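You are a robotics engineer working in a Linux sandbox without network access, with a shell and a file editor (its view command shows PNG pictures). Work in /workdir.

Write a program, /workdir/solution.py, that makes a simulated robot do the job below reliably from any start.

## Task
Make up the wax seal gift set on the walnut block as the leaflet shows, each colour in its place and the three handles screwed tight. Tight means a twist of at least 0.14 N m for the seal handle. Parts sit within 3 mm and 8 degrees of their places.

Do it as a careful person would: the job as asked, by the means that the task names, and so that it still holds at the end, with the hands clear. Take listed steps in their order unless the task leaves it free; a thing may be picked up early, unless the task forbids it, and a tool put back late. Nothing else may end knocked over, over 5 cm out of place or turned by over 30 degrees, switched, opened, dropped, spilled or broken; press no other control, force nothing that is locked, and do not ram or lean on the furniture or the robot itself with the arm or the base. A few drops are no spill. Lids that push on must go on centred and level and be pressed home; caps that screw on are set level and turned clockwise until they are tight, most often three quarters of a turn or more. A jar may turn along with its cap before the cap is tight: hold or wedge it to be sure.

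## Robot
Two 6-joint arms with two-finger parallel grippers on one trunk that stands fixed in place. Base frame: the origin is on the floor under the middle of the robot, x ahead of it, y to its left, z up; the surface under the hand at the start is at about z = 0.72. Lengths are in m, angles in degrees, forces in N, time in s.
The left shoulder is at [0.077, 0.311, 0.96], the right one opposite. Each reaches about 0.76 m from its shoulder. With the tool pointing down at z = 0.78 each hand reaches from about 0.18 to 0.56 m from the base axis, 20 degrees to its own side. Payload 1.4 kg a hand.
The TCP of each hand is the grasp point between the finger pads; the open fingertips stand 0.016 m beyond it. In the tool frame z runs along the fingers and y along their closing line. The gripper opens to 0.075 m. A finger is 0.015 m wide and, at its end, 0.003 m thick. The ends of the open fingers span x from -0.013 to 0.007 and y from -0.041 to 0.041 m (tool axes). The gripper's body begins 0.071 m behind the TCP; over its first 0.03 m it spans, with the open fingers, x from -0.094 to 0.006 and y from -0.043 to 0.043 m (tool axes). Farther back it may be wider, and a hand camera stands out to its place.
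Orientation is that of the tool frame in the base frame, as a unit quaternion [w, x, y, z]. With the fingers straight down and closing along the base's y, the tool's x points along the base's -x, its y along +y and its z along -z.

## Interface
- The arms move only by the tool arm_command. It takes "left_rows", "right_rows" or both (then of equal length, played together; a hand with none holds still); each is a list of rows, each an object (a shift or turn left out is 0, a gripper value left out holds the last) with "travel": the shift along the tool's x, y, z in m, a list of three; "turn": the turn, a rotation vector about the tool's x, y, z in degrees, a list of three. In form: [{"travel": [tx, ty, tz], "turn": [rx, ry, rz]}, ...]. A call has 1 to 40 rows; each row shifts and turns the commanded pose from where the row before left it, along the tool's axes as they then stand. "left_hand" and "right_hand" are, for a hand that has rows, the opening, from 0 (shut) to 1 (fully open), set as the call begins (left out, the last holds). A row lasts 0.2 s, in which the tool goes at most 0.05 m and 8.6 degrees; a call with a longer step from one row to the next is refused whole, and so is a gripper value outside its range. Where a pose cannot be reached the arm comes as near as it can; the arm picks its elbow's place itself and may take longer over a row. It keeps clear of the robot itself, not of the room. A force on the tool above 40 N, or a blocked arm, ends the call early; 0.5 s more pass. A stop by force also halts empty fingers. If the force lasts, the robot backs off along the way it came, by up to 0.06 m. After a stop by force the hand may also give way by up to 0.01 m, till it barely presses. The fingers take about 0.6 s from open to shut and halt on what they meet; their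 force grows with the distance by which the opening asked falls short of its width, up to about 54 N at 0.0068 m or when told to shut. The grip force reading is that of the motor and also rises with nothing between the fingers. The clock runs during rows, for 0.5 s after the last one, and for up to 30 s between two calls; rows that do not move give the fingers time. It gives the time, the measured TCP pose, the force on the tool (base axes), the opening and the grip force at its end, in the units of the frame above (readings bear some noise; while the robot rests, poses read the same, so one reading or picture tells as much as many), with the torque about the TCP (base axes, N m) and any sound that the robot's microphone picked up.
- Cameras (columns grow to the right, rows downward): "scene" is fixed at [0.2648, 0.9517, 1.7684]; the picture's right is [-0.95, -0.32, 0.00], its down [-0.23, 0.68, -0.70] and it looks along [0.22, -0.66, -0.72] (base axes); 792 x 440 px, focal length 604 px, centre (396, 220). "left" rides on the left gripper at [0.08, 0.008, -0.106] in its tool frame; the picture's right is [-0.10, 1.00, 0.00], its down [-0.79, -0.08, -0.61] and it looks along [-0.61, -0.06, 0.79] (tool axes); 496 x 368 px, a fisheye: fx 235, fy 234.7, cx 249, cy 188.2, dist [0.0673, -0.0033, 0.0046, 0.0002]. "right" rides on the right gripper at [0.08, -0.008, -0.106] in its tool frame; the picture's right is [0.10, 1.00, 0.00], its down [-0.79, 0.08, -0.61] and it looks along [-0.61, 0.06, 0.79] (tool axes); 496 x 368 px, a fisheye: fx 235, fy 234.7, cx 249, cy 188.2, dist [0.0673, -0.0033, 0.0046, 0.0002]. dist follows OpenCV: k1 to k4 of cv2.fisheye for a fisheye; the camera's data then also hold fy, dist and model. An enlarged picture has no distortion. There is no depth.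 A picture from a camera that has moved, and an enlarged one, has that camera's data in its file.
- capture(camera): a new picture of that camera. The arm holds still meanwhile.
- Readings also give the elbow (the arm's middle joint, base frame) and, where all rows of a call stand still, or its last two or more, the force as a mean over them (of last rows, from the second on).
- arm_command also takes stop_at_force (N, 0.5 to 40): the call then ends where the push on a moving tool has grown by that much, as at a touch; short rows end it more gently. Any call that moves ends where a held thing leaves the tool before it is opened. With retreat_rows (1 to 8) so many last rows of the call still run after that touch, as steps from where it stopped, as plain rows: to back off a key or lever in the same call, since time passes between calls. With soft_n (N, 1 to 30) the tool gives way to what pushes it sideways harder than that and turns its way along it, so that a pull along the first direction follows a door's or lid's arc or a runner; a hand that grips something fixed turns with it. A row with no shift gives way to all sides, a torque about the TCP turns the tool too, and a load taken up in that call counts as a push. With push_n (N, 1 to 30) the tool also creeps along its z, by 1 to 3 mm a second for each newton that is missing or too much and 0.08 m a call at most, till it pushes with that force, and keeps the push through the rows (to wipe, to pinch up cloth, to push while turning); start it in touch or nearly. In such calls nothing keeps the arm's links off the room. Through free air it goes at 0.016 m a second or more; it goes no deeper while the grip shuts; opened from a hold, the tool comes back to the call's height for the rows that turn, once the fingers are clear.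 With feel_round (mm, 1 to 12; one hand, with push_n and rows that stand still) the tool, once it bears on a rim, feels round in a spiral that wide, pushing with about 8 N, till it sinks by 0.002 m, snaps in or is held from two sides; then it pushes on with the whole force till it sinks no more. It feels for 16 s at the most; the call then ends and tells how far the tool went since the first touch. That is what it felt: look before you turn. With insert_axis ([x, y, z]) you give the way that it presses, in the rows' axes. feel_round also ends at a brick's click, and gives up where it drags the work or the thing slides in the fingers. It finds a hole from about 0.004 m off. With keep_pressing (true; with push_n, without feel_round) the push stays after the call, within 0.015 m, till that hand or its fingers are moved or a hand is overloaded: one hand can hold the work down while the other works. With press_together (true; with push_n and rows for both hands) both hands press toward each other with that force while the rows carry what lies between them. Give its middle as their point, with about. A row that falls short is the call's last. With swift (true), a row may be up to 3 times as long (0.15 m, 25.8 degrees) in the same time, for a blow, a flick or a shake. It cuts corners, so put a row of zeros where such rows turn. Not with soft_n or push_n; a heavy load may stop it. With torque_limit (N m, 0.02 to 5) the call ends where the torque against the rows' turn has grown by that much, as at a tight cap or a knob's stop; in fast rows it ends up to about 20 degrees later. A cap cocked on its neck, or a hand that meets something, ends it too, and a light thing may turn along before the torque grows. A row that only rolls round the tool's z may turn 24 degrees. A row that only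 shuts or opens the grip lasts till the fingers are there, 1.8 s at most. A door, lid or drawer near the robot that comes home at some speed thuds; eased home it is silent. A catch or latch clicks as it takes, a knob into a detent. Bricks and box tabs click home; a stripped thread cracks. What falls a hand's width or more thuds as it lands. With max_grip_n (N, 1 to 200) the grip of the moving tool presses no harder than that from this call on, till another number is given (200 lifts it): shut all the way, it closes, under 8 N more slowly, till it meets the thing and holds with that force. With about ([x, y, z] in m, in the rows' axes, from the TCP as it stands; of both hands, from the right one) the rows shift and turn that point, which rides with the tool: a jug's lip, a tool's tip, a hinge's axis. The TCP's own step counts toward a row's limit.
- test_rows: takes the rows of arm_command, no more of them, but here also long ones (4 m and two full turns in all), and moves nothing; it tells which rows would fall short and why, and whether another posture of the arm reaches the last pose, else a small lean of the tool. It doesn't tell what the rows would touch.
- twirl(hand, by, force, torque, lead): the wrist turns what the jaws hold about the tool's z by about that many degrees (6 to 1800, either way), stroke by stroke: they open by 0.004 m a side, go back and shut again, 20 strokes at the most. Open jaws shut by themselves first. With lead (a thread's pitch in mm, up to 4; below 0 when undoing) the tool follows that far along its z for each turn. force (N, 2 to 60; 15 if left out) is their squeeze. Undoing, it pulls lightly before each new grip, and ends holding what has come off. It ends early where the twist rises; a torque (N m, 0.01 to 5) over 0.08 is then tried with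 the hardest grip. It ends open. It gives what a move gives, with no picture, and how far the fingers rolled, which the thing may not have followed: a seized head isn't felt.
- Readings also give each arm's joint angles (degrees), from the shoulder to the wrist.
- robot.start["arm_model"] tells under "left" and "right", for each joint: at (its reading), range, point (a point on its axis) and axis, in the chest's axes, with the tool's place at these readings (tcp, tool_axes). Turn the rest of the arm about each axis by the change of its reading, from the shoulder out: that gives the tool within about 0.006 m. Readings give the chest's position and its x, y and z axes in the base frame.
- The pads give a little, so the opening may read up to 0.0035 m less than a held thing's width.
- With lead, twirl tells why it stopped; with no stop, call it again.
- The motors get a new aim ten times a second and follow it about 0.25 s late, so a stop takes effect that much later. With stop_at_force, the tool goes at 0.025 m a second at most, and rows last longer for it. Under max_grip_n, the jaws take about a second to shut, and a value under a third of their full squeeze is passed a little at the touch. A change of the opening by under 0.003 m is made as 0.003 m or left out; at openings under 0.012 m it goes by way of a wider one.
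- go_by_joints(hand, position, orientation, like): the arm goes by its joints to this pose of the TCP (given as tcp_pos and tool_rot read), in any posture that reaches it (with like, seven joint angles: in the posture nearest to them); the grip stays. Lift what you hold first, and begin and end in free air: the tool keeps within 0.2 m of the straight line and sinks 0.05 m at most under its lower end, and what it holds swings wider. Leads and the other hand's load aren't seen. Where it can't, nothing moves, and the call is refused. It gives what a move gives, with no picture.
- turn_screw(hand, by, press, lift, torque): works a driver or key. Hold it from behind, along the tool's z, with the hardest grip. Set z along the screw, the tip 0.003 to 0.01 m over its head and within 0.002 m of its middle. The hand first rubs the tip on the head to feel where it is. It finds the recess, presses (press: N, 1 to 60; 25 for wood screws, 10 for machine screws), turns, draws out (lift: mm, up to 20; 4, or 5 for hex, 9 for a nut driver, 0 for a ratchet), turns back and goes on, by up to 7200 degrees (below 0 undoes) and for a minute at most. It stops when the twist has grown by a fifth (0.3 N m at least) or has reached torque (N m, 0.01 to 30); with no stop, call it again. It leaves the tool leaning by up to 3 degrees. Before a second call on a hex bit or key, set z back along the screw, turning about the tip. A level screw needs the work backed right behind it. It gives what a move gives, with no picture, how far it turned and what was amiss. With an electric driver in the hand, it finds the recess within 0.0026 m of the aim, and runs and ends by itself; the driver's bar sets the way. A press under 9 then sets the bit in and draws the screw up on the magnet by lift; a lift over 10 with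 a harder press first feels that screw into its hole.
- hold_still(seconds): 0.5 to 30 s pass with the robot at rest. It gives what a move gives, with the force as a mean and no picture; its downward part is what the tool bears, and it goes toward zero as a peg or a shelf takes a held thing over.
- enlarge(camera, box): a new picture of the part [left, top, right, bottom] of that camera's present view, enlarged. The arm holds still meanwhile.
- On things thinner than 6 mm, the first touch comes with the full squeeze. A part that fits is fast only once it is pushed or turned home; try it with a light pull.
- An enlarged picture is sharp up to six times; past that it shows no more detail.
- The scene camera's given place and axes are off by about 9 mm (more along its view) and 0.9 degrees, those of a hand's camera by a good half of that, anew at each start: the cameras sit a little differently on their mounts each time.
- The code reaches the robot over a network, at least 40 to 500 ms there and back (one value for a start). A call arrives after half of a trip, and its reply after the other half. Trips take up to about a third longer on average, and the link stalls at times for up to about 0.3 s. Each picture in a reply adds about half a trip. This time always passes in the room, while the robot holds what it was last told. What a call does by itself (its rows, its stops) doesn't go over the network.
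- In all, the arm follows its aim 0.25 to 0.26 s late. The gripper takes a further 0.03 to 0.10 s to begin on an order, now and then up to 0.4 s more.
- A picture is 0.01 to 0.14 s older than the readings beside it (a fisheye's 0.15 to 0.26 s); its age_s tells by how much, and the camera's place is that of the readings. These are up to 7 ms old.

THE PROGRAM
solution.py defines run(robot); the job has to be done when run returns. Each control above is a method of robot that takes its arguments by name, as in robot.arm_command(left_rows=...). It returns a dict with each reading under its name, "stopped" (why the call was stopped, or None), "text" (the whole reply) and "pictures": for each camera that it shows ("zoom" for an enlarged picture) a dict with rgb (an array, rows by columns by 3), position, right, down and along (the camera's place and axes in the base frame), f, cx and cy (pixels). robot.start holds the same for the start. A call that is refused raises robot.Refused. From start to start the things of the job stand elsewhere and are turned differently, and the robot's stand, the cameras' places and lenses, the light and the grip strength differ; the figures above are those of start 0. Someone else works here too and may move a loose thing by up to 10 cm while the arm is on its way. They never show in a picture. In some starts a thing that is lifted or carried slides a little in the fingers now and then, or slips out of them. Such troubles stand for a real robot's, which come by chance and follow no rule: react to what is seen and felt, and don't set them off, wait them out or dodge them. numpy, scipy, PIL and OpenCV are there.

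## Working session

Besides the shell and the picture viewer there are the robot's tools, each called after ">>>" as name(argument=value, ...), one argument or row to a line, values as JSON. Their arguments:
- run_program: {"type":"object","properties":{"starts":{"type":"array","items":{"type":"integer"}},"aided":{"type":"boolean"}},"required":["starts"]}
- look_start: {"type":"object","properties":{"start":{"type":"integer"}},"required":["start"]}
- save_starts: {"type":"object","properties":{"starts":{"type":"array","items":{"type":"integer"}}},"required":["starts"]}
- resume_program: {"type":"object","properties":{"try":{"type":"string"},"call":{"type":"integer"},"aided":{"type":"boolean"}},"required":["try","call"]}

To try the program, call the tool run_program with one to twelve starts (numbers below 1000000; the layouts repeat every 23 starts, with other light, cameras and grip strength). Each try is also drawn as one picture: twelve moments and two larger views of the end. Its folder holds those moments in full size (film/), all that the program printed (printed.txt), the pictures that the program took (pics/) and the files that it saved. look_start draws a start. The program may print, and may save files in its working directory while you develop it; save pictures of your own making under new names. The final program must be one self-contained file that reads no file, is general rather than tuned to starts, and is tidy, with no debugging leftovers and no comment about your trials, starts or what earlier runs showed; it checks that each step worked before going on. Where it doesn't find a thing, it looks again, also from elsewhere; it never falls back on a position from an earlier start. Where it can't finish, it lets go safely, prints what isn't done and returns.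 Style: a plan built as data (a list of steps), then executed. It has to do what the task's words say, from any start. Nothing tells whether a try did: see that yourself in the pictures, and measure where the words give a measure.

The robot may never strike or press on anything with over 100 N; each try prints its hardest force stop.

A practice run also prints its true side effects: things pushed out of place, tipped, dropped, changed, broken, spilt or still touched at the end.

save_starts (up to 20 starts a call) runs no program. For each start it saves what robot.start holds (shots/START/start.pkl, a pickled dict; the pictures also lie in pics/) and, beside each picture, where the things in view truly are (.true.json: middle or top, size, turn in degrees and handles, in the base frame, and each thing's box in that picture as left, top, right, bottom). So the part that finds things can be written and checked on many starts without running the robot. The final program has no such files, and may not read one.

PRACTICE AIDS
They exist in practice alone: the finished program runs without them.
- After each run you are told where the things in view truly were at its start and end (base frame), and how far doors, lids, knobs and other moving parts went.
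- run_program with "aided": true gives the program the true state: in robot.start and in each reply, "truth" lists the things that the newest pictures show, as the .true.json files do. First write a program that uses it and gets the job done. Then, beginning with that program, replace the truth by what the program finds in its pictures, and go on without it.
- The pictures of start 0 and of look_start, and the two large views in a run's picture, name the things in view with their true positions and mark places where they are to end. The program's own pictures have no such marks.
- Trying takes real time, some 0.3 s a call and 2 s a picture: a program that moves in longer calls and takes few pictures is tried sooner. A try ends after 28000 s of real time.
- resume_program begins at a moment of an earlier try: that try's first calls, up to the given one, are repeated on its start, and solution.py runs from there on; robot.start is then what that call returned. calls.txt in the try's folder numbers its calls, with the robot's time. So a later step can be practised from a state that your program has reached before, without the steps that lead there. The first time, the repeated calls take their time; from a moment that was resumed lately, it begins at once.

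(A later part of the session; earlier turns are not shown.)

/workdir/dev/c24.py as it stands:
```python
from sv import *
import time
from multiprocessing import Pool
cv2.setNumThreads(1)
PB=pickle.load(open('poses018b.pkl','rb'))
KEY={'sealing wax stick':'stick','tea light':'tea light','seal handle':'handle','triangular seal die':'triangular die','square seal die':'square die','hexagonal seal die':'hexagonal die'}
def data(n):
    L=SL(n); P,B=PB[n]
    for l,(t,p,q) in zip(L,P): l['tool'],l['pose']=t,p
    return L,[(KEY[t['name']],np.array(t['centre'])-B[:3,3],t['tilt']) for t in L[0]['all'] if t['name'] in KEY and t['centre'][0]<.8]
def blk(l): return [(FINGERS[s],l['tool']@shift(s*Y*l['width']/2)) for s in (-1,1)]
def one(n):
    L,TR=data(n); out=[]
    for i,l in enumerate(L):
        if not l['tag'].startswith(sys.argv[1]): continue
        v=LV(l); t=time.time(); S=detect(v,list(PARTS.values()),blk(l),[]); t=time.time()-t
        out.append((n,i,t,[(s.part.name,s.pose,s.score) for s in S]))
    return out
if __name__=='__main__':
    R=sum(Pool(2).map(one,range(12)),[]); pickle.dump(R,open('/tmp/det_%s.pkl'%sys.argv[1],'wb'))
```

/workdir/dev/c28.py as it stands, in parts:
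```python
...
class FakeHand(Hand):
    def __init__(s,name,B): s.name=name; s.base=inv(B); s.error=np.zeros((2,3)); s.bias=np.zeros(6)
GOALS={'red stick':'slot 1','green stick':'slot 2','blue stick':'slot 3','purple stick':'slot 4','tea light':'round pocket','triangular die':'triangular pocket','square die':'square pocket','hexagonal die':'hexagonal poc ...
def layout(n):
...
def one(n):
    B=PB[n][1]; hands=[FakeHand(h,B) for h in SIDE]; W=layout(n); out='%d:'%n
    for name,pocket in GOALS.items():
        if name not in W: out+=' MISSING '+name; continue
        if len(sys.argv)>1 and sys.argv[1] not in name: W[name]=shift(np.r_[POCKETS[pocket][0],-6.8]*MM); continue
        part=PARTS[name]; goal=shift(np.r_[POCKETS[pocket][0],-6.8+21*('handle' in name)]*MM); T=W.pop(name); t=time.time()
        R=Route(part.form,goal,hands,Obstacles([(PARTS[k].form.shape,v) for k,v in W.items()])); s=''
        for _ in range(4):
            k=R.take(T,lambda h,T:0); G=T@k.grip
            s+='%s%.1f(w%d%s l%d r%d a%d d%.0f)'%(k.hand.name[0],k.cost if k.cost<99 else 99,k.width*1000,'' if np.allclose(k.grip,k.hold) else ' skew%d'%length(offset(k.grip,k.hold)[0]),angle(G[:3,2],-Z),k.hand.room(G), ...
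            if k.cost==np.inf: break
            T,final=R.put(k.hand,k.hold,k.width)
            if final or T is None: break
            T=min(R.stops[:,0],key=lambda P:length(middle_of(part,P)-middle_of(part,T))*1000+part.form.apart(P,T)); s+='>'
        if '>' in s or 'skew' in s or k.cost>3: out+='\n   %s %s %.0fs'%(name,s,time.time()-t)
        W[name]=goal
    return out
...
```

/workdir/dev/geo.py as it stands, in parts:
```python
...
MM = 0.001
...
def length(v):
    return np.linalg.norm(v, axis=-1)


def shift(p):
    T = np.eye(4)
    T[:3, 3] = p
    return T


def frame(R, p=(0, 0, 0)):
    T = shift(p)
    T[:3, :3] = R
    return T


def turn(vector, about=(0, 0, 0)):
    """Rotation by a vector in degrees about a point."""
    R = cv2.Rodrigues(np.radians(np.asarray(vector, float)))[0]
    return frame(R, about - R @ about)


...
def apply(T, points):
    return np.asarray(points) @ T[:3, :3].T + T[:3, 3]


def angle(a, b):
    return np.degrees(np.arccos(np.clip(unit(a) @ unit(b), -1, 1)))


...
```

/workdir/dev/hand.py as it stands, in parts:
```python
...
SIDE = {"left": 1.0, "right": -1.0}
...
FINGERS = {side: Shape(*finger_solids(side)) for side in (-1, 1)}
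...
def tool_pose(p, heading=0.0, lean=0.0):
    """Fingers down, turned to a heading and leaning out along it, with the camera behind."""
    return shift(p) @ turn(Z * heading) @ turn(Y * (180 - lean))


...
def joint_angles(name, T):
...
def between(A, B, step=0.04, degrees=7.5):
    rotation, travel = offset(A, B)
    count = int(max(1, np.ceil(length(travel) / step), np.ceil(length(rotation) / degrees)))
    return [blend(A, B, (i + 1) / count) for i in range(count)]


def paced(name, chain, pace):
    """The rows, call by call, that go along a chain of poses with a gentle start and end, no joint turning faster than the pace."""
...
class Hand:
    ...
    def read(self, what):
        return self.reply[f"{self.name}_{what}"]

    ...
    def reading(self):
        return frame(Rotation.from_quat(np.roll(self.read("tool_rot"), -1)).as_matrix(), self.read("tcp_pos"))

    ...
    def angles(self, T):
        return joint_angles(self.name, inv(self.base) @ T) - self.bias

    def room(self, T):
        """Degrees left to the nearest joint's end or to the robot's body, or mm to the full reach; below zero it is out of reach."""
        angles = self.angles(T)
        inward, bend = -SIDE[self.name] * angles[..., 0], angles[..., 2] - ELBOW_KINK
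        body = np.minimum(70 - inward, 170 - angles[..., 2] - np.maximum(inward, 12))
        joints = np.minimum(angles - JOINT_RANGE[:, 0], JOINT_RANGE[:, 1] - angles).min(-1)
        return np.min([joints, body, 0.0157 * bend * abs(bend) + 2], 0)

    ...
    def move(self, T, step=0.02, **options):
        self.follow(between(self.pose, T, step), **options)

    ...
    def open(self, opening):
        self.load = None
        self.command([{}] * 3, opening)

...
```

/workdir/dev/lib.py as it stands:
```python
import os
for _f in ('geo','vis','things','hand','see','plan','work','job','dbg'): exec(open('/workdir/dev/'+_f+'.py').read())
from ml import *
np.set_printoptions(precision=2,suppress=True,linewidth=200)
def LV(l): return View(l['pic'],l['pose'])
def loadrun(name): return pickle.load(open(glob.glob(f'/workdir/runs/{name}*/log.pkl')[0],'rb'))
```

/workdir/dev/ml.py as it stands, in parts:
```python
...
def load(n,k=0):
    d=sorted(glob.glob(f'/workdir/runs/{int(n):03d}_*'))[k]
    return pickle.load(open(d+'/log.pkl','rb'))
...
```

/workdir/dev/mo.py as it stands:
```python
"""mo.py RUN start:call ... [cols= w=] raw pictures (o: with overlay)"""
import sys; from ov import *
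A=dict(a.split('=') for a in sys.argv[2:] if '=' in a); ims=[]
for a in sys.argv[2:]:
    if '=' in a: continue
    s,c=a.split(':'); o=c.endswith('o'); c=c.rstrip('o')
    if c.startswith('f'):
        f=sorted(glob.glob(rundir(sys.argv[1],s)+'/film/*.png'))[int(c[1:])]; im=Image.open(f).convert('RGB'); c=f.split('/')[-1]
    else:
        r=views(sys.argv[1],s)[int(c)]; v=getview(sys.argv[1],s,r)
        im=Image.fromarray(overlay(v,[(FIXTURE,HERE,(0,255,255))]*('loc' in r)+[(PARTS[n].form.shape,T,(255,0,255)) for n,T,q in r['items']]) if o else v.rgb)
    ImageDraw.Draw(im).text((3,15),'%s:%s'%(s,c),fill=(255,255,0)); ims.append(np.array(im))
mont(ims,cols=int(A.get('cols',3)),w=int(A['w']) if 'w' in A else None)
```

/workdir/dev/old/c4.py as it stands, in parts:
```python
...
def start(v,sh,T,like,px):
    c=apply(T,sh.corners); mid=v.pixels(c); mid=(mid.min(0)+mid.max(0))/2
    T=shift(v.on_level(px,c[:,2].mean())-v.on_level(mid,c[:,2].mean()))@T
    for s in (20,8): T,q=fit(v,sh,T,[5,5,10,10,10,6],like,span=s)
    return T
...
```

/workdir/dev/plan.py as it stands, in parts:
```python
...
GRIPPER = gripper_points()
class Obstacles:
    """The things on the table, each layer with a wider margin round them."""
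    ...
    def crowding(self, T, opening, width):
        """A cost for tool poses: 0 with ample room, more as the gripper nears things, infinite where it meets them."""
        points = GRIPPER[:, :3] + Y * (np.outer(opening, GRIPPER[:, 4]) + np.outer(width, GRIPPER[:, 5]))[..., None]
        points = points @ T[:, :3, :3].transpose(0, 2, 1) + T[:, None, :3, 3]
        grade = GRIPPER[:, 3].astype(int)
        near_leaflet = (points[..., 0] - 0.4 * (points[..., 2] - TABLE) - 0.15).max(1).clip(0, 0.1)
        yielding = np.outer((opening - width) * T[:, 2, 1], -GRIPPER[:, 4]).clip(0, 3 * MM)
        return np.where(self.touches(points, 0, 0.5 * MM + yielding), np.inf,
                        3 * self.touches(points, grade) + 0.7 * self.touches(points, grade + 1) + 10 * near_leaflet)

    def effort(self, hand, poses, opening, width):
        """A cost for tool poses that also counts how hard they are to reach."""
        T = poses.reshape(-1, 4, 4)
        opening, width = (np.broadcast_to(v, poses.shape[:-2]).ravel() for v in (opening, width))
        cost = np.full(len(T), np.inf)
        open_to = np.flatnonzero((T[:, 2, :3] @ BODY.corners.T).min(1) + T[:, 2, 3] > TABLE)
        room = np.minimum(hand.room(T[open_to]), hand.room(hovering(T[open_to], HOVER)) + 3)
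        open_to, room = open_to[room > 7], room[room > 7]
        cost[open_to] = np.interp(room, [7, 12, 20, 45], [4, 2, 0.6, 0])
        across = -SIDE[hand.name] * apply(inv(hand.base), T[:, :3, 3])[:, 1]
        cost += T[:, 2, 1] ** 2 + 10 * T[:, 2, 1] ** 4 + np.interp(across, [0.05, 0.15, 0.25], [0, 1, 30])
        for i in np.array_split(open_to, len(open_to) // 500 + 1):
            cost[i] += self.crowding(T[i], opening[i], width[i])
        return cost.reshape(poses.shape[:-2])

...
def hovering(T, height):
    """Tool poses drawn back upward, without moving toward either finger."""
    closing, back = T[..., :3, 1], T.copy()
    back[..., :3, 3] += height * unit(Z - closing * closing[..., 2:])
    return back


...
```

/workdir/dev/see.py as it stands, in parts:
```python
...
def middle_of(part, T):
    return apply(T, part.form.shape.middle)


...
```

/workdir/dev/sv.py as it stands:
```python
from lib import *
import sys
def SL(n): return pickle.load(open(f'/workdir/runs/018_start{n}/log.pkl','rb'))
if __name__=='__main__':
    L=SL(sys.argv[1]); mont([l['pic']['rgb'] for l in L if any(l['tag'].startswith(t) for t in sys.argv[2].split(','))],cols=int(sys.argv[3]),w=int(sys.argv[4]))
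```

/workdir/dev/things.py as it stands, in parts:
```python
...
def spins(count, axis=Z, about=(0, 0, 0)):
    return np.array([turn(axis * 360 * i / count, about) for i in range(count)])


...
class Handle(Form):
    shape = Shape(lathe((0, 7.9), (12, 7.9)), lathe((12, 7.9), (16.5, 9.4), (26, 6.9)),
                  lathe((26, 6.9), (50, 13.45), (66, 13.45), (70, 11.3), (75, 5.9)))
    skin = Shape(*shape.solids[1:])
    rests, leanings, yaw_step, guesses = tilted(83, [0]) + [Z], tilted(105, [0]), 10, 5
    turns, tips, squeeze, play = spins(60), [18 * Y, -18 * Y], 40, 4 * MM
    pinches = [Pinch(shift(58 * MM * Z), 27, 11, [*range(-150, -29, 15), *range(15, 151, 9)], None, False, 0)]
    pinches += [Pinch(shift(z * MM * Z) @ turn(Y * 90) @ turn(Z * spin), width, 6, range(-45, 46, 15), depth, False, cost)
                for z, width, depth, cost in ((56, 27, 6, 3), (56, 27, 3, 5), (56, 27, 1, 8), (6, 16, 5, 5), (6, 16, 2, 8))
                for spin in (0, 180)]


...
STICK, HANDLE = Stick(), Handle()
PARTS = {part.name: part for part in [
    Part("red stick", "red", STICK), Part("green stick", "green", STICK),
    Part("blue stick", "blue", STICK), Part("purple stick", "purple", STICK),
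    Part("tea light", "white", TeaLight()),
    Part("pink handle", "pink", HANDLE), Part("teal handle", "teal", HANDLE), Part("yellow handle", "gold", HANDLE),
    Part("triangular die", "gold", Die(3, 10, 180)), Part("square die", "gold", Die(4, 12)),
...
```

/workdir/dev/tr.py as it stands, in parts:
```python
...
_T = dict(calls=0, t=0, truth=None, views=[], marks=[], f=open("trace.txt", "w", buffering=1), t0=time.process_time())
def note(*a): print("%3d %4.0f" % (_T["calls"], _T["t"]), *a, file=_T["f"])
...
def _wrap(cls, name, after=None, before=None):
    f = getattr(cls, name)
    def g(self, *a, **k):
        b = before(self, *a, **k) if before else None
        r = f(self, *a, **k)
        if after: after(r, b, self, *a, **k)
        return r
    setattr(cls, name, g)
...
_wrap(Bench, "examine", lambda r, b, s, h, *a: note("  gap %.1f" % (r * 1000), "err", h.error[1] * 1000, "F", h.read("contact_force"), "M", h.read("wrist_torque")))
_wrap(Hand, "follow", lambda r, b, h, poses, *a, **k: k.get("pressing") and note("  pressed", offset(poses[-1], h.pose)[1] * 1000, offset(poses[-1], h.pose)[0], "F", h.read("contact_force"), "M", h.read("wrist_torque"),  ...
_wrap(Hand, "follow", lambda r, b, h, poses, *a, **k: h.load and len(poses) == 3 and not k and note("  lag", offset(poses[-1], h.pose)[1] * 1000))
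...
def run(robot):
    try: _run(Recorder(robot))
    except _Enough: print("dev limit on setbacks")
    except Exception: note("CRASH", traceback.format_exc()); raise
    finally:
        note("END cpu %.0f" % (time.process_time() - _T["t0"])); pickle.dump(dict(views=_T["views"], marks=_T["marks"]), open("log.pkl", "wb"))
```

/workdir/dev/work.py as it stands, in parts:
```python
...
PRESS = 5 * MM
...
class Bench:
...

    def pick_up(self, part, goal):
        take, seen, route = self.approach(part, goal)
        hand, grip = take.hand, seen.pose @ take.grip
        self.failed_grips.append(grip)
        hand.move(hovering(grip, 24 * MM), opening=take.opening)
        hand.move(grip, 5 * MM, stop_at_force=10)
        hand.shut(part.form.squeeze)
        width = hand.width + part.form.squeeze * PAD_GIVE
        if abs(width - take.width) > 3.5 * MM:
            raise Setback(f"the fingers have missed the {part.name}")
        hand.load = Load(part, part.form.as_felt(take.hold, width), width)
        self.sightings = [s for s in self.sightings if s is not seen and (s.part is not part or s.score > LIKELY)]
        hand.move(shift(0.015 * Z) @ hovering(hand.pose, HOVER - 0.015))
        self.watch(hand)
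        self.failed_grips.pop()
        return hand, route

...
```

```bash
cd /workdir/dev; python3 - <<'E'
import glob,json,numpy as np,pickle
for s in [9,32,55,10,33,56,11,34,3,26,49,8,31,54]:
    for f in glob.glob(f'/workdir/shots/{s}/pics/*scene*.true.json'):
        J=json.load(open(f)); J=J if isinstance(J,list) else J.get('things',J)
        S=pickle.load(open(f'/workdir/shots/{s}/start.pkl','rb'))
        print(s,S.get('chest position'),[ (t['name'][:6],np.round(t['centre'],3).tolist(),t.get('turn')) for t in J if ('handle' in t['name'] or 'walnut' in t['name'])])
E
cp c28.py c28_old.py; grep -n "" c24.py | head -30
```

```text
9 [0.0, -0.0, 0.9601] [('seal h', [0.503, -0.245, 0.743], None), ('seal h', [0.488, -0.156, 0.741], None), ('seal h', [0.737, -0.053, 0.732], None), ('walnut', [0.515, 0.025, 0.738], None)]
32 [0.0001, -0.0001, 0.96] [('seal h', [0.503, -0.245, 0.743], None), ('seal h', [0.488, -0.156, 0.741], None), ('seal h', [0.737, -0.053, 0.732], None), ('walnut', [0.515, 0.025, 0.738], None)]
55 [0.0001, 0.0, 0.9598] [('seal h', [0.503, -0.245, 0.743], None), ('seal h', [0.488, -0.156, 0.741], None), ('seal h', [0.737, -0.053, 0.732], None), ('walnut', [0.515, 0.025, 0.738], None)]
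10 [0.0, 0.0001, 0.9599] [('seal h', [0.588, -0.309, 0.732], None), ('seal h', [0.714, -0.033, 0.732], None), ('seal h', [0.387, 0.081, 0.736], None), ('walnut', [0.515, 0.125, 0.738], None)]
33 [0.0001, 0.0, 0.96] [('seal h', [0.588, -0.309, 0.732], None), ('seal h', [0.714, -0.033, 0.732], None), ('seal h', [0.387, 0.081, 0.736], None)]
56 [-0.0002, 0.0001, 0.9601] [('seal h', [0.588, -0.309, 0.732], None), ('seal h', [0.714, -0.033, 0.732], None), ('seal h', [0.387, 0.081, 0.736], None), ('walnut', [0.515, 0.125, 0.738], None)]
11 [-0.0002, -0.0001, 0.9601] [('seal h', [0.562, -0.168, 0.741], None), ('seal h', [0.427, -0.268, 0.732], None), ('seal h', [0.73, -0.101, 0.732], None), ('walnut', [0.565, 0.125, 0.738], None)]
34 [-0.0001, -0.0, 0.9599] [('seal h', [0.562, -0.168, 0.741], None), ('seal h', [0.427, -0.268, 0.732], None), ('seal h', [0.73, -0.101, 0.732], None)]
3 [0.0001, 0.0002, 0.96] [('seal h', [0.394, -0.239, 0.739], None), ('seal h', [0.48, -0.11, 0.741], None), ('seal h', [0.66, 0.041, 0.734], None), ('walnut', [0.515, 0.125, 0.738], None)]
49 [0.0002, -0.0, 0.96] [('seal h', [0.394, -0.239, 0.739], None), ('seal h', [0.48, -0.11, 0.741], None), ('seal h', [0.66, 0.041, 0.734], None), ('walnut', [0.515, 0.125, 0.738], None)]
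8 [-0.0001, 0.0001, 0.9601] [('seal h', [0.419, -0.274, 0.741], None), ('seal h', [0.43, -0.22, 0.741], None), ('seal h', [0.529, -0.27, 0.743], None), ('walnut', [0.515, 0.025, 0.738], None)]
54 [-0.0002, -0.0001, 0.9601] [('seal h', [0.419, -0.274, 0.741], None), ('seal h', [0.43, -0.22, 0.741], None), ('seal h', [0.529, -0.27, 0.743], None), ('walnut', [0.515, 0.025, 0.738], None)]
1:from sv import *
2:import time
3:from multiprocessing import Pool
4:cv2.setNumThreads(1)
5:PB=pickle.load(open('poses018b.pkl','rb'))
6:KEY={'sealing wax stick':'stick','tea light':'tea light','seal handle':'handle','triangular seal die':'triangular die','square seal die':'square die','hexagonal seal die':'hexagonal die'}
7:def data(n):
8:    L=SL(n); P,B=PB[n]
9:    for l,(t,p,q) in zip(L,P): l['tool'],l['pose']=t,p
10:    return L,[(KEY[t['name']],np.array(t['centre'])-B[:3,3],t['tilt']) for t in L[0]['all'] if t['name'] in KEY and t['centre'][0]<.8]
11:def blk(l): return [(FINGERS[s],l['tool']@shift(s*Y*l['width']/2)) for s in (-1,1)]
12:def one(n):
13:    L,TR=data(n); out=[]
14:    for i,l in enumerate(L):
15:        if not l['tag'].startswith(sys.argv[1]): continue
16:        v=LV(l); t=time.time(); S=detect(v,list(PARTS.values()),blk(l),[]); t=time.time()-t
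17:        out.append((n,i,t,[(s.part.name,s.pose,s.score) for s in S]))
18:    return out
19:if __name__=='__main__':
20:    R=sum(Pool(2).map(one,range(12)),[]); pickle.dump(R,open('/tmp/det_%s.pkl'%sys.argv[1],'wb'))
```

```bash
cd /workdir/dev; python3 mo.py 24 10:324o 10:326o 10:338o 10:340o 10:349o 10:356o cols=3 w=420
```

```text
(no output)
```

View /tmp/m.png

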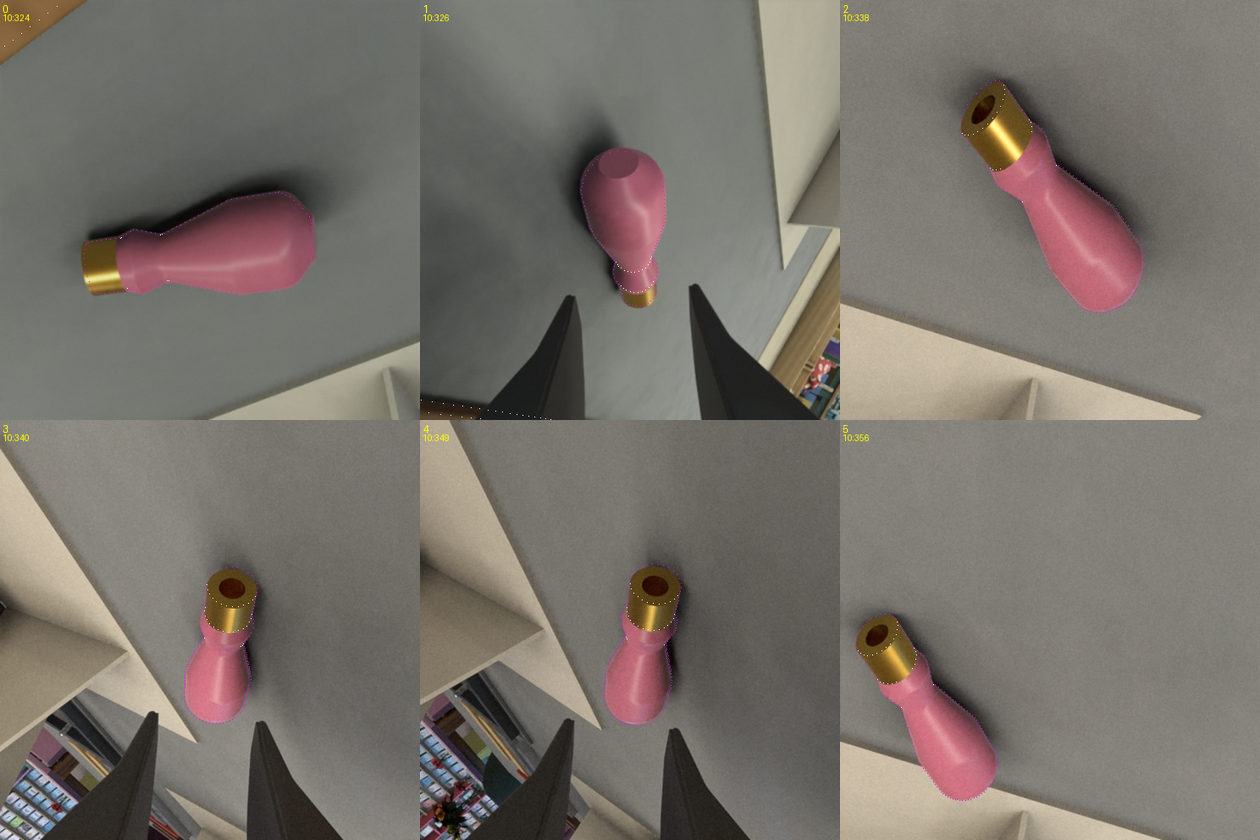

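```bash
cd /workdir/dev; awk '/STEP 13/,0' ../runs/024_start9/trace.txt | grep -v "loc q" | cut -c1-200 | head -22; ls /tmp/det_*; cat > c59.py <<'E'
from c28 import *
import itertools
# least jaw tilt for far handles, over a rich family of pinches
def best(n):
    B=PB[n][1]; hands=[FakeHand(h,B) for h in SIDE]; W=layout(n)
    name=max([k for k in W if 'handle' in k],key=lambda k:middle_of(PARTS[k],W[k])[0]); T=W.pop(name)
    O=Obstacles([]); out='%d %s mid %s axis %s'%(n,name,apply(B,middle_of(PARTS[name],T))*1000,T[:3,2])
    finger=FINGERS[1].surface
    for z,width in ((58,27),(65,27),(50,27),(36,19.5),(27,14.5),(16.5,18.8),(6,16)):
      for skews in ((0,),(-15,15),(-30,30)):
        P=[];I=[]
        for spin,lean,depth,skew in itertools.product((0,180),range(-75,76,7),(6,3,1),skews):
            local=tool_pose([0,0,0],0,lean)@shift(np.array([-.5,0,-12.5])*MM)
            x,_,zz=apply(local,finger).T; local=shift(-Z*(zz[abs(x)<13*MM].min()+depth*MM))@local
            P.append(shift(z*MM*Z)@turn(Y*90)@turn(Z*(spin+skew))@local); I.append((spin,lean,depth,skew))
        G=T@spins(90)[:,None]@np.array(P); r=[]
        for h in hands:
            e=O.effort(h,G,(width+6)*MM,width*MM); tilt=np.degrees(np.arcsin(abs(G[...,2,1]))); dep=np.array(I)[:,2]
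            c=np.where(np.isfinite(e),tilt-2*dep,999); k,i=np.unravel_index(c.argmin(),c.shape)
            if c[k,i]<999: r.append('%s tilt%.0f %s room%.0f pitch%.0f q%s'%(h.name[0],tilt[k,i],I[i],h.room(G[k,i]),angle(G[k,i][:3,2],-Z),h.angles(G[k,i]).round().astype(int)))
        out+='\n  z%s sk%s '%(z,skews[-1])+' | '.join(r)
    return out
if __name__=='__main__':
    for o in Pool(2).map(best,[9,10,11,3]): print(o)
E
time OMP_NUM_THREADS=1 python3 c59.py
```

```text
340  785 STEP 13 the pink handle tight on the hexagonal die cpu 184
343  796    see pink hand 0.80 [ -29 -183   -7] t82 TRUE[2 2 0] t83
343  796  take right cost 5.1 w27 open49 lean5 roll-1 skew0 room23
345  817    see pink hand 0.75 [ -10 -171    0] t81 TRUE[-17 -10  -7] t83
345  817  take right cost 4.4 w27 open33 lean17 roll9 skew0 room48
348  840   shut w0.0 g44.9 F [0.4, 0.6, -0.8]
348  840 SETBACK the fingers have missed the pink handle
348  840 RECOVER
350  843 STEP 13 the pink handle tight on the hexagonal die cpu 220
352  847    see pink hand 0.79 [ -19 -193   -6] t85 TRUE[ 0  0 -1] t84
352  847  take right cost 5.2 w27 open49 lean29 roll-2 skew0 room56
354  867    anchor right 9 innov [-0.6 -0.3  0.1] [1.4 1.2 3.2] bias [ 0.3  1.1 -1.8 -5.1  0.2  0.5] base [543.3  32.5 745.2]
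354  867    see pink hand 0.72 [ -19 -193   -7] t85 TRUE[0 0 0] t84; yellow ha 0.54 [221 -78 -15] t81
354  867  take right cost 3.7 w27 open49 lean29 roll-2 skew0 room57
357  890   shut w25.5 g27.7 F [-0.8, 0.3, 0.5]
358  891   lag [-0.5  0.4 -4.1]
359  891    fit pink handle q0.74 at [ -36.9 -226.3   30.5] t85.3 moved [-0.3  1.  -0.2] [-0.1 -0.   0.2] TRUE[ 0  1 -1] t84
359  891  put False [-201.6 -268.9  -19.7] r[ 73.  -55.   75.5]
361  900    fit pink handle q0.72 at [-203.  -268.5   21. ] t83.1 moved [-1.4  4.6 -0.3] [-0.  -0.2  0.2] TRUE[ 4 -1  1] t83
363  904   pressed [ 0.  -0.4  0.4] [-0.   0.1 -0.2] F [0.0, 0.5, 1.7] M [-0.01, 0.01, 0.02] w25.5
367  912    see pink hand 0.76 [-193 -306  -16] t86 TRUE[6 1 0] t84
367  912  take right cost 0.3 w27 open49 lean35 roll1 skew0 room38
/tmp/det_close.pkl
/tmp/det_survey.pkl
9 yellow handle mid [738.32 -52.93 733.62] axis [-0.18  0.97  0.16]
  z58 sk0 l tilt67 (0, 51, 6, 0) room8 pitch69 q[-26  95  33 -17 -14  84] | r tilt48 (180, 23, 6, 0) room8 pitch57 q[ 20  88  34   4  21 -76]
  z58 sk15 r tilt46 (180, 9, 6, -15) room7 pitch57 q[ 24  89  32   2   2 -60]
  z58 sk30 r tilt49 (180, 9, 6, 30) room9 pitch50 q[  24   88   35    7    3 -104]
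  z65 sk0 l tilt63 (0, 44, 6, 0) room7 pitch65 q[-28  93  32 -11  -6  81] | r tilt48 (180, 23, 6, 0) room8 pitch57 q[ 20  88  33   5  21 -76]
  z65 sk15 l tilt60 (0, 51, 3, -15) room7 pitch60 q[-26  92  32  -3 -13  99] | r tilt42 (180, 16, 6, -15) room8 pitch57 q[ 22  88  33   3  11 -60]
  z65 sk30 r tilt49 (180, 9, 6, 30) room8 pitch50 q[  25   89   33    8    3 -104]
  z50 sk0 l tilt70 (180, -26, 1, 0) room7 pitch70 q[-26  96  32 -19  11 -94] | r tilt48 (180, 23, 6, 0) room9 pitch57 q[ 19  87  35   4  22 -77]
  z50 sk15 r tilt42 (180, 16, 3, -15) room12 pitch57 q[ 21  85  39   0  12 -61]
  z50 sk30 r tilt49 (180, 9, 6, 30) room10 pitch50 q[  23   87   37    6    4 -105]
  z36 sk0 r tilt48 (180, 16, 6, 0) room9 pitch54 q[ 20  87  34   6  14 -77]
  z36 sk15 r tilt46 (180, 9, 6, -15) room11 pitch57 q[ 22  86  38  -1   4 -61]
  z36 sk30 r tilt46 (0, 16, 6, 30) room9 pitch55 q[ 21  87  35   5 -17  73]
  z27 sk0 r tilt48 (180, 16, 6, 0) room9 pitch54 q[ 19  87  36   5  15 -77]
  z27 sk15 r tilt46 (180, 9, 6, -15) room12 pitch57 q[ 21  86  39  -2   5 -61]
  z27 sk30 r tilt46 (180, 2, 6, 30) room7 pitch48 q[  23   89   32   11   -2 -105]
  z16.5 sk0 r tilt48 (0, 9, 3, 0) room10 pitch48 q[ 17  86  36  11  -8 101]
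  z16.5 sk15 r tilt39 (180, 16, 3, -15) room7 pitch54 q[ 18  87  32   8  16 -63]
  z16.5 sk30 r tilt46 (180, 9, 3, 30) room10 pitch47 q[  20   86   36   12    7 -107]
  z6 sk0 r tilt48 (0, 9, 3, 0) room10 pitch48 q[ 16  86  37  10  -7 100]
  z6 sk15 r tilt39 (180, 16, 1, -15) room9 pitch54 q[ 17  86  35   7  16 -63]
  z6 sk30 r tilt42 (0, 16, 1, 30) room8 pitch52 q[ 18  86  33  10 -14  71]
10 pink handle mid [715.59 -32.27 732.8 ] axis [0.27 0.95 0.13]
  z58 sk0 l tilt55 (0, 16, 6, 0) room8 pitch55 q[-28  90  33   2  -1  89] | r tilt44 (180, 30, 6, 0) room10 pitch57 q[ 26  86  36   1   2 -57]
  z58 sk15 l tilt53 (0, 23, 6, -15) room11 pitch54 q[-26  88  38   2  -9 106] | r tilt44 (180, 37, 6, 15) room7 pitch53 q[ 23  87  32   9  14 -71]
  z58 sk30 l tilt48 (0, 16, 3, 30) room8 pitch59 q[-29  89  33  -1   1  59] | r tilt51 (0, -26, 6, 30) room8 pitch51 q[20 88 33  8  1 87]
  z65 sk0 l tilt55 (180, 2, 6, 0) room11 pitch57 q[-25  87  37   0  13 -89] | r tilt48 (180, 30, 6, 0) room11 pitch60 q[ 27  87  38  -4  -1 -58]
  z65 sk15 l tilt49 (180, 2, 6, -15) room7 pitch57 q[-25  89  32   3  13 -74] | r tilt48 (0, -26, 6, 15) room9 pitch51 q[ 19  89  34   6   4 104]
  z65 sk30 l tilt48 (0, 16, 3, 30) room9 pitch59 q[-28  88  35  -2   0  60] | r tilt51 (180, 37, 6, 30) room8 pitch52 q[ 26  88  33   8   7 -89]
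  z50 sk0 l tilt55 (0, 37, 3, 0) room8 pitch59 q[-23  89  33   3 -27  93] | r tilt40 (180, 30, 6, 0) room8 pitch54 q[ 25  86  34   6   5 -56]
  z50 sk15 l tilt52 (180, 2, 3, 15) room7 pitch52 q[ -26   89   32    8   15 -106] | r tilt41 (180, 44, 6, 15) room7 pitch55 q[ 20  87  32  10  25 -71]
  z50 sk30 l tilt48 (0, 16, 1, 30) room7 pitch59 q[-29  89  32  -1   2  59] | r tilt48 (180, 37, 6, 30) room9 pitch49 q[ 24  85  36  11  11 -88]
  z36 sk0 l tilt59 (0, 37, 6, 0) room10 pitch62 q[-24  90  36  -4 -26  93] | r tilt36 (180, 30, 3, 0) room10 pitch51 q[ 23  84  37   9   8 -55]
  z36 sk15 l tilt53 (0, 23, 6, -15) room7 pitch54 q[-28  91  32   4  -8 105] | r tilt41 (0, -26, 6, 15) room8 pitch46 q[ 16  88  33  15  10 104]
  z36 sk30 r tilt45 (180, 37, 6, 30) room9 pitch47 q[ 22  84  36  15  14 -88]
  z27 sk0 l tilt59 (180, 2, 6, 0) room10 pitch61 q[-28  90  36  -6  16 -90] | r tilt32 (180, 30, 3, 0) room7 pitch49 q[ 22  85  32  15  11 -54]
  z27 sk15 l tilt52 (0, 30, 6, 15) room7 pitch61 q[-27  91  32  -3 -15  74] | r tilt37 (180, 37, 6, 15) room7 pitch49 q[ 20  85  32  17  20 -71]
  z27 sk30 r tilt45 (0, 2, 6, 30) room8 pitch49 q[ 25  86  33  18 -27  94]
  z16.5 sk0 l tilt55 (0, 30, 1, 0) room7 pitch57 q[-28  90  32   2 -16  89] | r tilt32 (180, 30, 3, 0) room12 pitch49 q[ 21  82  39  11  11 -55]
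  z16.5 sk15 l tilt52 (0, 30, 1, 15) room9 pitch61 q[-28  89  35  -4 -14  73] | r tilt28 (180, 23, 1, -15) room8 pitch48 q[ 23  84  33  15   0 -40]
  z16.5 sk30 r tilt42 (180, 37, 3, 30) room12 pitch45 q[ 20  81  40  17  18 -88]
  z6 sk0 l tilt59 (0, 37, 1, 0) room9 pitch62 q[-27  91  35  -4 -24  91] | r tilt28 (180, 30, 3, 0) room9 pitch46 q[ 19  83  34  18  15 -55]
  z6 sk15 l tilt52 (0, 30, 1, 15) room7 pitch61 q[-29  91  32  -3 -14  73] | r tilt33 (180, 37, 3, 15) room9 pitch47 q[ 17  83  35  19  24 -71]
  z6 sk30 r tilt38 (180, 37, 3, 30) room8 pitch43 q[ 18  83  34  24  21 -88]
11 yellow handle mid [ 730.35 -100.92  733.53] axis [0.21 0.97 0.15]
  z58 sk0 r tilt39 (180, 23, 6, 0) room8 pitch50 q[ 20  85  33  11   6 -61]
  z58 sk15 r tilt45 (180, 37, 6, 15) room14 pitch54 q[ 16  82  42   5  23 -78]
  z58 sk30 r tilt45 (0, 2, 6, 30) room8 pitch49 q[ 19  85  34  15 -20  88]
  z65 sk0 r tilt36 (180, 30, 3, 0) room7 pitch52 q[ 18  86  32  12  15 -60]
  z65 sk15 r tilt45 (180, 37, 6, 15) room12 pitch54 q[ 16  84  39   7  23 -78]
  z65 sk30 r tilt49 (0, 2, 6, 30) room13 pitch53 q[ 21  84  40   7 -22  88]
  z50 sk0 r tilt39 (180, 23, 6, 0) room11 pitch50 q[ 19  83  38   9   7 -61]
  z50 sk15 r tilt41 (180, 37, 6, 15) room9 pitch52 q[ 14  85  35  13  26 -78]
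  z50 sk30 r tilt45 (180, 37, 6, 30) room9 pitch48 q[ 15  84  36  17  22 -95]
  z36 sk0 r tilt36 (180, 23, 6, 0) room8 pitch47 q[ 17  84  34  15  10 -61]
  z36 sk15 r tilt41 (180, 37, 6, 15) room14 pitch52 q[ 13  82  41  10  27 -79]
  z36 sk30 r tilt42 (0, 2, 6, 30) room9 pitch45 q[ 17  84  35  18 -16  87]
  z27 sk0 r tilt36 (180, 23, 6, 0) room12 pitch47 q[ 16  82  39  13  10 -62]
  z27 sk15 r tilt37 (180, 37, 6, 15) room7 pitch50 q[ 12  85  32  20  29 -79]
  z27 sk30 r tilt42 (0, 2, 6, 30) room13 pitch45 q[ 16  82  40  15 -16  87]
  z16.5 sk0 r tilt32 (180, 23, 3, 0) room8 pitch45 q[ 15  83  33  20  13 -62]
  z16.5 sk15 r tilt31 (180, 16, 3, -15) room10 pitch47 q[ 18  82  37  14   1 -47]
  z16.5 sk30 r tilt39 (0, 2, 3, 30) room9 pitch41 q[ 15  83  35  22 -13  86]
  z6 sk0 r tilt28 (180, 30, 3, 0) room9 pitch47 q[ 11  83  34  20  23 -63]
  z6 sk15 r tilt24 (180, 23, 3, -15) room9 pitch46 q[ 14  82  35  18  12 -47]
  z6 sk30 r tilt28 (180, 9, 1, -30) room9 pitch47 q[ 19  83  35  15  -9 -32]
3 yellow handle mid [664.34  39.61 733.23] axis [0.61 0.8  0.02]
  z58 sk0 l tilt29 (180, 37, 6, 0) room11 pitch47 q[-27  80  38  26  32 -78]
  z58 sk15 l tilt27 (180, 23, 6, -15) room17 pitch41 q[-22  77  44  20  14 -60] | r tilt43 (180, 51, 3, 15) room14 pitch55 q[ 34  84  41   0  -2 -55]
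  z58 sk30 l tilt24 (180, 16, 6, -30) room9 pitch39 q[-20  81  35  25   4 -45] | r tilt38 (180, 65, 6, 30) room8 pitch53 q[ 28  86  33  11  21 -68]
  z65 sk0 l tilt29 (180, 37, 6, 0) room11 pitch47 q[-26  81  37  26  32 -78]
  z65 sk15 l tilt27 (180, 23, 6, -15) room15 pitch41 q[-21  78  43  20  14 -60] | r tilt43 (180, 51, 3, 15) room8 pitch55 q[ 34  87  34   4  -2 -55]
  z65 sk30 l tilt24 (180, 16, 6, -30) room8 pitch39 q[-19  82  33  26   4 -44] | r tilt44 (0, -47, 6, 30) room7 pitch46 q[ 27  88  32  14   0 105]
  z50 sk0 l tilt29 (180, 37, 6, 0) room12 pitch47 q[-28  80  39  26  33 -79]
  z50 sk15 l tilt27 (180, 16, 6, -15) room8 pitch37 q[-21  82  33  30   7 -60] | r tilt43 (180, 44, 3, 15) room7 pitch51 q[ 35  87  32  10  -9 -54]
  z50 sk30 l tilt24 (180, 16, 6, -30) room11 pitch39 q[-21  79  38  23   5 -45] | r tilt35 (180, 65, 6, 30) room10 pitch53 q[ 27  84  36  11  24 -66]
  z36 sk0 l tilt29 (0, -12, 6, 0) room9 pitch31 q[-30  82  34  33   9  97]
  z36 sk15 l tilt23 (180, 23, 6, -15) room9 pitch38 q[-25  80  35  30  16 -62] | r tilt32 (180, 44, 6, 15) room8 pitch47 q[ 32  84  34  16   2 -48]
  z36 sk30 l tilt24 (180, 16, 6, -30) room14 pitch39 q[-22  78  42  22   5 -46] | r tilt32 (180, 58, 6, 30) room11 pitch49 q[ 27  82  38  15  20 -64]
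  z27 sk0 l tilt29 (0, 2, 6, 0) room8 pitch29 q[-26  81  33  37  -6 100] | r tilt33 (180, 37, 1, 0) room10 pitch49 q[ 34  82  37  13 -12 -35]
  z27 sk15 l tilt23 (180, 23, 6, -15) room10 pitch38 q[-25  80  36  29  17 -63] | r tilt28 (180, 44, 6, 15) room11 pitch45 q[ 30  81  38  16   5 -46]
  z27 sk30 l tilt17 (180, 23, 3, -30) room8 pitch38 q[-25  81  33  30  14 -47] | r tilt32 (180, 51, 6, 30) room10 pitch44 q[ 29  81  37  20  13 -63]
  z16.5 sk0 l tilt29 (180, 16, 6, 0) room10 pitch33 q[-24  80  36  33  11 -78] | r tilt25 (180, 37, 6, 0) room10 pitch45 q[ 32  81  37  18  -5 -31]
  z16.5 sk15 l tilt20 (180, 30, 6, -15) room7 pitch41 q[-29  82  32  33  26 -64] | r tilt0 (180, 44, 1, -15) room9 pitch45 q[27 81 36 19  7 -8]
  z16.5 sk30 l tilt17 (180, 23, 6, -30) room8 pitch38 q[-26  81  34  30  15 -48] | r tilt14 (180, 51, 3, -30) room11 pitch46 q[26 81 37 17  7 12]
  z6 sk0 r tilt5 (180, 44, 3, 0) room13 pitch45 q[ 25  78  41  18  16 -23]
  z6 sk15 l tilt28 (0, 23, 1, 15) room8 pitch40 q[-22  80  34  37 -29  89] | r tilt0 (180, 44, 1, -15) room17 pitch45 q[27 76 45 14  8 -8]
  z6 sk30 l tilt14 (180, 30, 3, -30) room11 pitch42 q[-29  79  38  27  22 -48] | r tilt7 (180, 44, 6, -30) room8 pitch42 q[27 82 33 23  2  8]
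real	0m6.409s
user	0m9.763s
sys	0m0.358s
```

```bash
cd /workdir/dev; python3 - <<'E'
w=open('work.py').read()
w=w.replace('''        hand.move(grip, 5 * MM, stop_at_force=10)
''','''        scooping = abs(grip[2, 1]) * (part.form is HANDLE)
        hand.move(hovering(grip, -PRESS * scooping), 5 * MM, stop_at_force=10 + 20 * scooping, pressing=scooping > 0.3)
''')
w=w.replace('''    def pick_up(self, part, goal):
''','''    def pick_up(self, part, goal):
        """Where the jaws have to slant to reach a handle, the lower fingertip slides in under it along the table."""
''')
open('work.py','w').write(w)
p=open('plan.py').read()
p=p.replace("-GRIPPER[:, 4]).clip(0, 3 * MM)","-GRIPPER[:, 4]).clip(0, 5 * MM)")
p=p.replace('''        cost += T[:, 2, 1] ** 2 + 10 * T[:, 2, 1] ** 4 + np.interp(across, [0.05, 0.15, 0.25], [0, 1, 30])
''','''        cost += np.interp(across, [0.05, 0.15, 0.25], [0, 1, 30])
        cost += np.interp(abs(T[:, 2, 1]), [0, 0.25, 0.5, 0.7, 0.8, 0.9], [0, 0.1, 0.9, 2.9, 6.5, 20])
''')
open('plan.py','w').write(p)
t=open('things.py').read()
t=t.replace("((56, 27, 6, 3), (56, 27, 3, 5), (56, 27, 1, 8), (6, 16, 5, 5), (6, 16, 2, 8))","((55, 27, 6, 3), (55, 27, 3, 5), (55, 27, 1, 8), (6, 16, 5, 7), (6, 16, 2, 10))")
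t=t.replace("width, 6, range(-45, 46, 15), depth, False, cost)\n                for z","width, 6, range(-45, 46, 9), depth, False, cost)\n                for z")
open('things.py','w').write(t)
r=open('tr.py').read()
r=r.replace('''_wrap(Hand, "follow", lambda r, b, h, poses, *a, **k: k.get("pressing")''','''def _settled(r, b, h):
    d = length(h.reading[:3, 3] - b[0][:3, 3]) * 1000; _T.setdefault("settles", []).append((_T["calls"] - b[1], d))
    if _T["calls"] - b[1] > 2 or d > 3: note("   settle", h.name, _T["calls"] - b[1], "%.1f" % d, np.array(h.read("joint angles")).round().astype(int))
_wrap(Hand, "settle", _settled, lambda h: (h.reading, _T["calls"]))
_wrap(Hand, "follow", lambda r, b, h, poses, *a, **k: k.get("pressing")''')
r=r.replace('marks=_T["marks"])','marks=_T["marks"], settles=_T.get("settles"))')
open('tr.py','w').write(r)
E
cat > c60.py <<'E'
from lib import *
# pacing check
for name in SIDE:
    A=tool_pose([.3,.45*SIDE[name],.96]); B=tool_pose([.5,-.05*SIDE[name],.82],-40*SIDE[name],30)
    for chain,pace in (([A]+between(A,B,.047,8.2),10),([A]+between(A,shift(-.045*Z)@A,.02),10),([A,A],10),([A]+between(A,shift(-.024*Z)@A,.005),10),
        ([shift([.55,-.04*SIDE[name],.83])@tool_pose([0,0,0],h*SIDE[name],35) for h in range(40,-110,-6)],6)):
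        C=paced(name,chain,pace); T=chain[0]; Q=[joint_angles(name,T)]
        for r in sum(C,[]):
            assert length(np.array(r['travel']))<.05 and length(np.array(r['turn']))<8.6
            T=T@frame(turn(r['turn'])[:3,:3],r['travel']); Q.append(joint_angles(name,T))
        print(len(chain)-1,[len(c) for c in C],abs(T-chain[-1]).max().round(6),abs(np.diff(Q,axis=0)).max(1).round(1))
E
OMP_NUM_THREADS=1 python3 c60.py; time OMP_NUM_THREADS=1 python3 c28.py
```

```text
12 [17] 0.0 [1.4 2.8 4.3 5.8 7.2 6.9 6.5 5.9 5.3 4.7 5.3 6.1 7.5 7.1 5.3 3.9 2.1]
3 [4] 0.0 [1.7 3.3 3.3 1.7]
1 [1] 0.0 [0.]
5 [5] 0.0 [1.1 1.1 1.1 1.1 1.1]
24 [32] 0.0 [ 2.   4.   6.   6.   6.   5.3  3.2 11.5  6.8  4.7  6.   5.9  5.7  5.6  5.5  5.4  5.4  5.4  5.5  5.6  5.7  5.9  5.6  5.   5.4 13.3  3.6  4.9  6.   6.   4.   2. ]
12 [17] 0.0 [1.4 2.8 4.3 5.8 7.2 6.9 6.5 5.9 5.3 4.7 5.3 6.1 7.5 7.1 5.3 3.9 2.1]
3 [4] 0.0 [1.7 3.3 3.3 1.7]
1 [1] 0.0 [0.]
5 [5] 0.0 [1.1 1.1 1.1 1.1 1.1]
24 [32] 0.0 [ 2.   4.   6.   6.   6.   5.3  3.2 11.5  6.8  4.7  6.   5.9  5.7  5.6  5.5  5.4  5.4  5.4  5.5  5.6  5.7  5.9  5.6  5.   5.4 13.3  3.6  4.9  6.   6.   4.   2. ]multiprocessing.pool.RemoteTraceback: 
"""
Traceback (most recent call last):
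  File "/workdir/dev/c28.py", line 29, in one
    k=R.take(T,lambda h,T:0); G=T@k.grip
  File "<string>", line 176, in take
  File "<string>", line 148, in direct
  File "<string>", line 122, in arriving
AttributeError: 'FakeHand' object has no attribute 'mount'
"""

The above exception was the direct cause of the following exception:

Traceback (most recent call last):
  File "/workdir/dev/c28.py", line 39, in <module>
    for o in Pool(2).map(one,range(12)): print(o)
             ~~~~~~~~~~~^^^^^^^^^^^^^^^
AttributeError: 'FakeHand' object has no attribute 'mount'

real	0m1.614s
user	0m1.751s
sys	0m0.268s
```

```bash
cd /workdir/dev; sed -i 's/s.error=np.zeros((2,3)); s.bias=np.zeros(6)/s.error=np.zeros((2,3)); s.bias=np.zeros(6); s.mount=frame(Rotation.from_matrix(np.array([[-.1*SIDE[name],1,0],[-.79,-.08*SIDE[name],-.61],[-.61,-.06*SIDE[name],.79]]).T).as_matrix(),[.08,.008*SIDE[name],-.106])/' c28.py; sed -i "s/d%.0f)'%/o%.0f)'%/; s/16-apply(inv(k.hold),56\*MM\*Z)\[2\]\*1000)/k.opening*1000)/" c28.py; time OMP_NUM_THREADS=1 python3 c28.py
```

```text
0:
   blue stick l24.5(w15 l14 r55 a0 o29)>l2.5(w13 l15 r14 a0 o27) 2s
   yellow handle r4.6(w27 l14 r54 a1 o49)>r0.1(w27 l31 r40 a0 o49) 30s
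   pink handle r6.7(w27 l36 r34 a0 o49)>r0.1(w27 l31 r40 a0 o49) 29s
1:
   pink handle r3.4(w27 l33 r15 a-1 o49) 0s
2:
   blue stick l2.8(w13 skew12 l21 r22 a14 o22) 0s
   yellow handle r4.3(w27 l5 r33 a0 o49) 0s
   teal handle r9.8(w27 l34 r15 a12 o39)>r0.4(w27 l31 r28 a0 o49) 30s
3:
   blue stick l25.4(w15 l16 r22 a-6 o29)>l1.8(w13 l15 r20 a0 o27) 1s
   purple stick l2.7(w13 skew12 l19 r27 a12 o22) 0s
   triangular die l9.7(w7 l29 r10 a0 o17)>l0.5(w7 l19 r23 a0 o17) 5s
   yellow handle l13.2(w27 l42 r22 a32 o33)>l0.1(w27 l31 r40 a0 o49) 29s
   teal handle r4.6(w27 l2 r49 a-1 o49)>r0.5(w27 l32 r44 a5 o49) 29s
   pink handle r4.3(w27 l14 r45 a0 o49)>r0.1(w27 l32 r46 a-5 o49) 29s
4:
   red stick l24.5(w15 l29 r26 a0 o29)>r1.9(w13 l29 r18 a0 o27) 1s
   blue stick l3.1(w13 skew12 l32 r26 a13 o22) 0s
   purple stick l3.4(w13 l29 r25 a0 o27) 0s
   tea light l5.7(w38 l29 r52 a0 o54)>r1.2(w38 l30 r26 a0 o54) 0s
   teal handle r7.8(w27 l29 r11 a23 o39) 23s
   pink handle r5.2(w27 l22 r31 a6 o49)>r0.4(w27 l32 r29 a5 o49) 30s
5:
   tea light l5.7(w38 l2 r47 a-1 o54)>r1.2(w38 l30 r26 a0 o54) 0s
   teal handle r6.6(w27 l23 r17 a11 o33) 29s
6:
   red stick l2.8(w13 skew12 l21 r22 a14 o22) 0s
   triangular die r12.2(w16 skew24 l24 r30 a-24 o28)>r2.9(w7 l39 r36 a0 o17) 4s
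   yellow handle r5.6(w27 l29 r55 a5 o49)>r0.3(w27 l32 r36 a5 o49) 30s
   teal handle r4.8(w27 l6 r39 a0 o49)>r0.1(w27 l31 r40 a0 o49) 30s
7:
   green stick l25.6(w15 l15 r26 a-1 o21)>r2.3(w13 l29 r17 a0 o27) 1s
   yellow handle r4.7(w27 l33 r53 a0 o49)>r0.1(w27 l31 r40 a0 o49) 29s
   teal handle r6.5(w27 l40 r55 a0 o49)>r0.1(w27 l31 r40 a0 o49) 28s
   pink handle r10.3(w27 l47 r44 a-47 o33)>r0.1(w27 l31 r40 a0 o49) 31s
8:
   hexagonal die r9.2(w7 l39 r13 a-4 o17)>r0.7(w7 l29 r19 a0 o17) 4s
   teal handle r4.0(w27 l25 r40 a0 o33) 0s
   pink handle r3.7(w27 l14 r19 a0 o49) 0s
9:
   blue stick l24.9(w15 l30 r29 a2 o29)>l2.4(w13 l15 r14 a0 o27) 2s
   yellow handle r19.6(w27 l53 r8 a-53 o39) 27s
   teal handle r3.2(w27 l32 r37 a0 o49) 0s
   pink handle r5.1(w27 l7 r28 a-6 o49)>r0.1(w27 l31 r40 a0 o49) 30s
10:
   yellow handle l3.0(w27 l33 r17 a0 o49) 0s
   teal handle r5.0(w27 l40 r61 a0 o49)>r0.6(w27 l32 r46 a-5 o49) 27s
   pink handle r21.2(w16 l49 r20 a35 o28)>r0.1(w27 l32 r46 a-5 o49) 33s
11:
   red stick l24.2(w15 l0 r41 a0 o29)>l1.4(w13 l15 r24 a0 o27) 2s
   purple stick l4.7(w13 skew24 l42 r37 a-18 o25) 0s
   yellow handle r15.7(w27 l54 r17 a41 o39)>r0.6(w27 l31 r40 a0 o49) 30s
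   teal handle r6.0(w27 l26 r53 a0 o49)>r1.0(w27 l32 r35 a-5 o49) 26s
   pink handle r4.4(w27 l5 r46 a0 o49)>r0.2(w27 l32 r38 a5 o49) 27s
real	6m1.396s
user	9m39.070s
sys	0m41.239s
```

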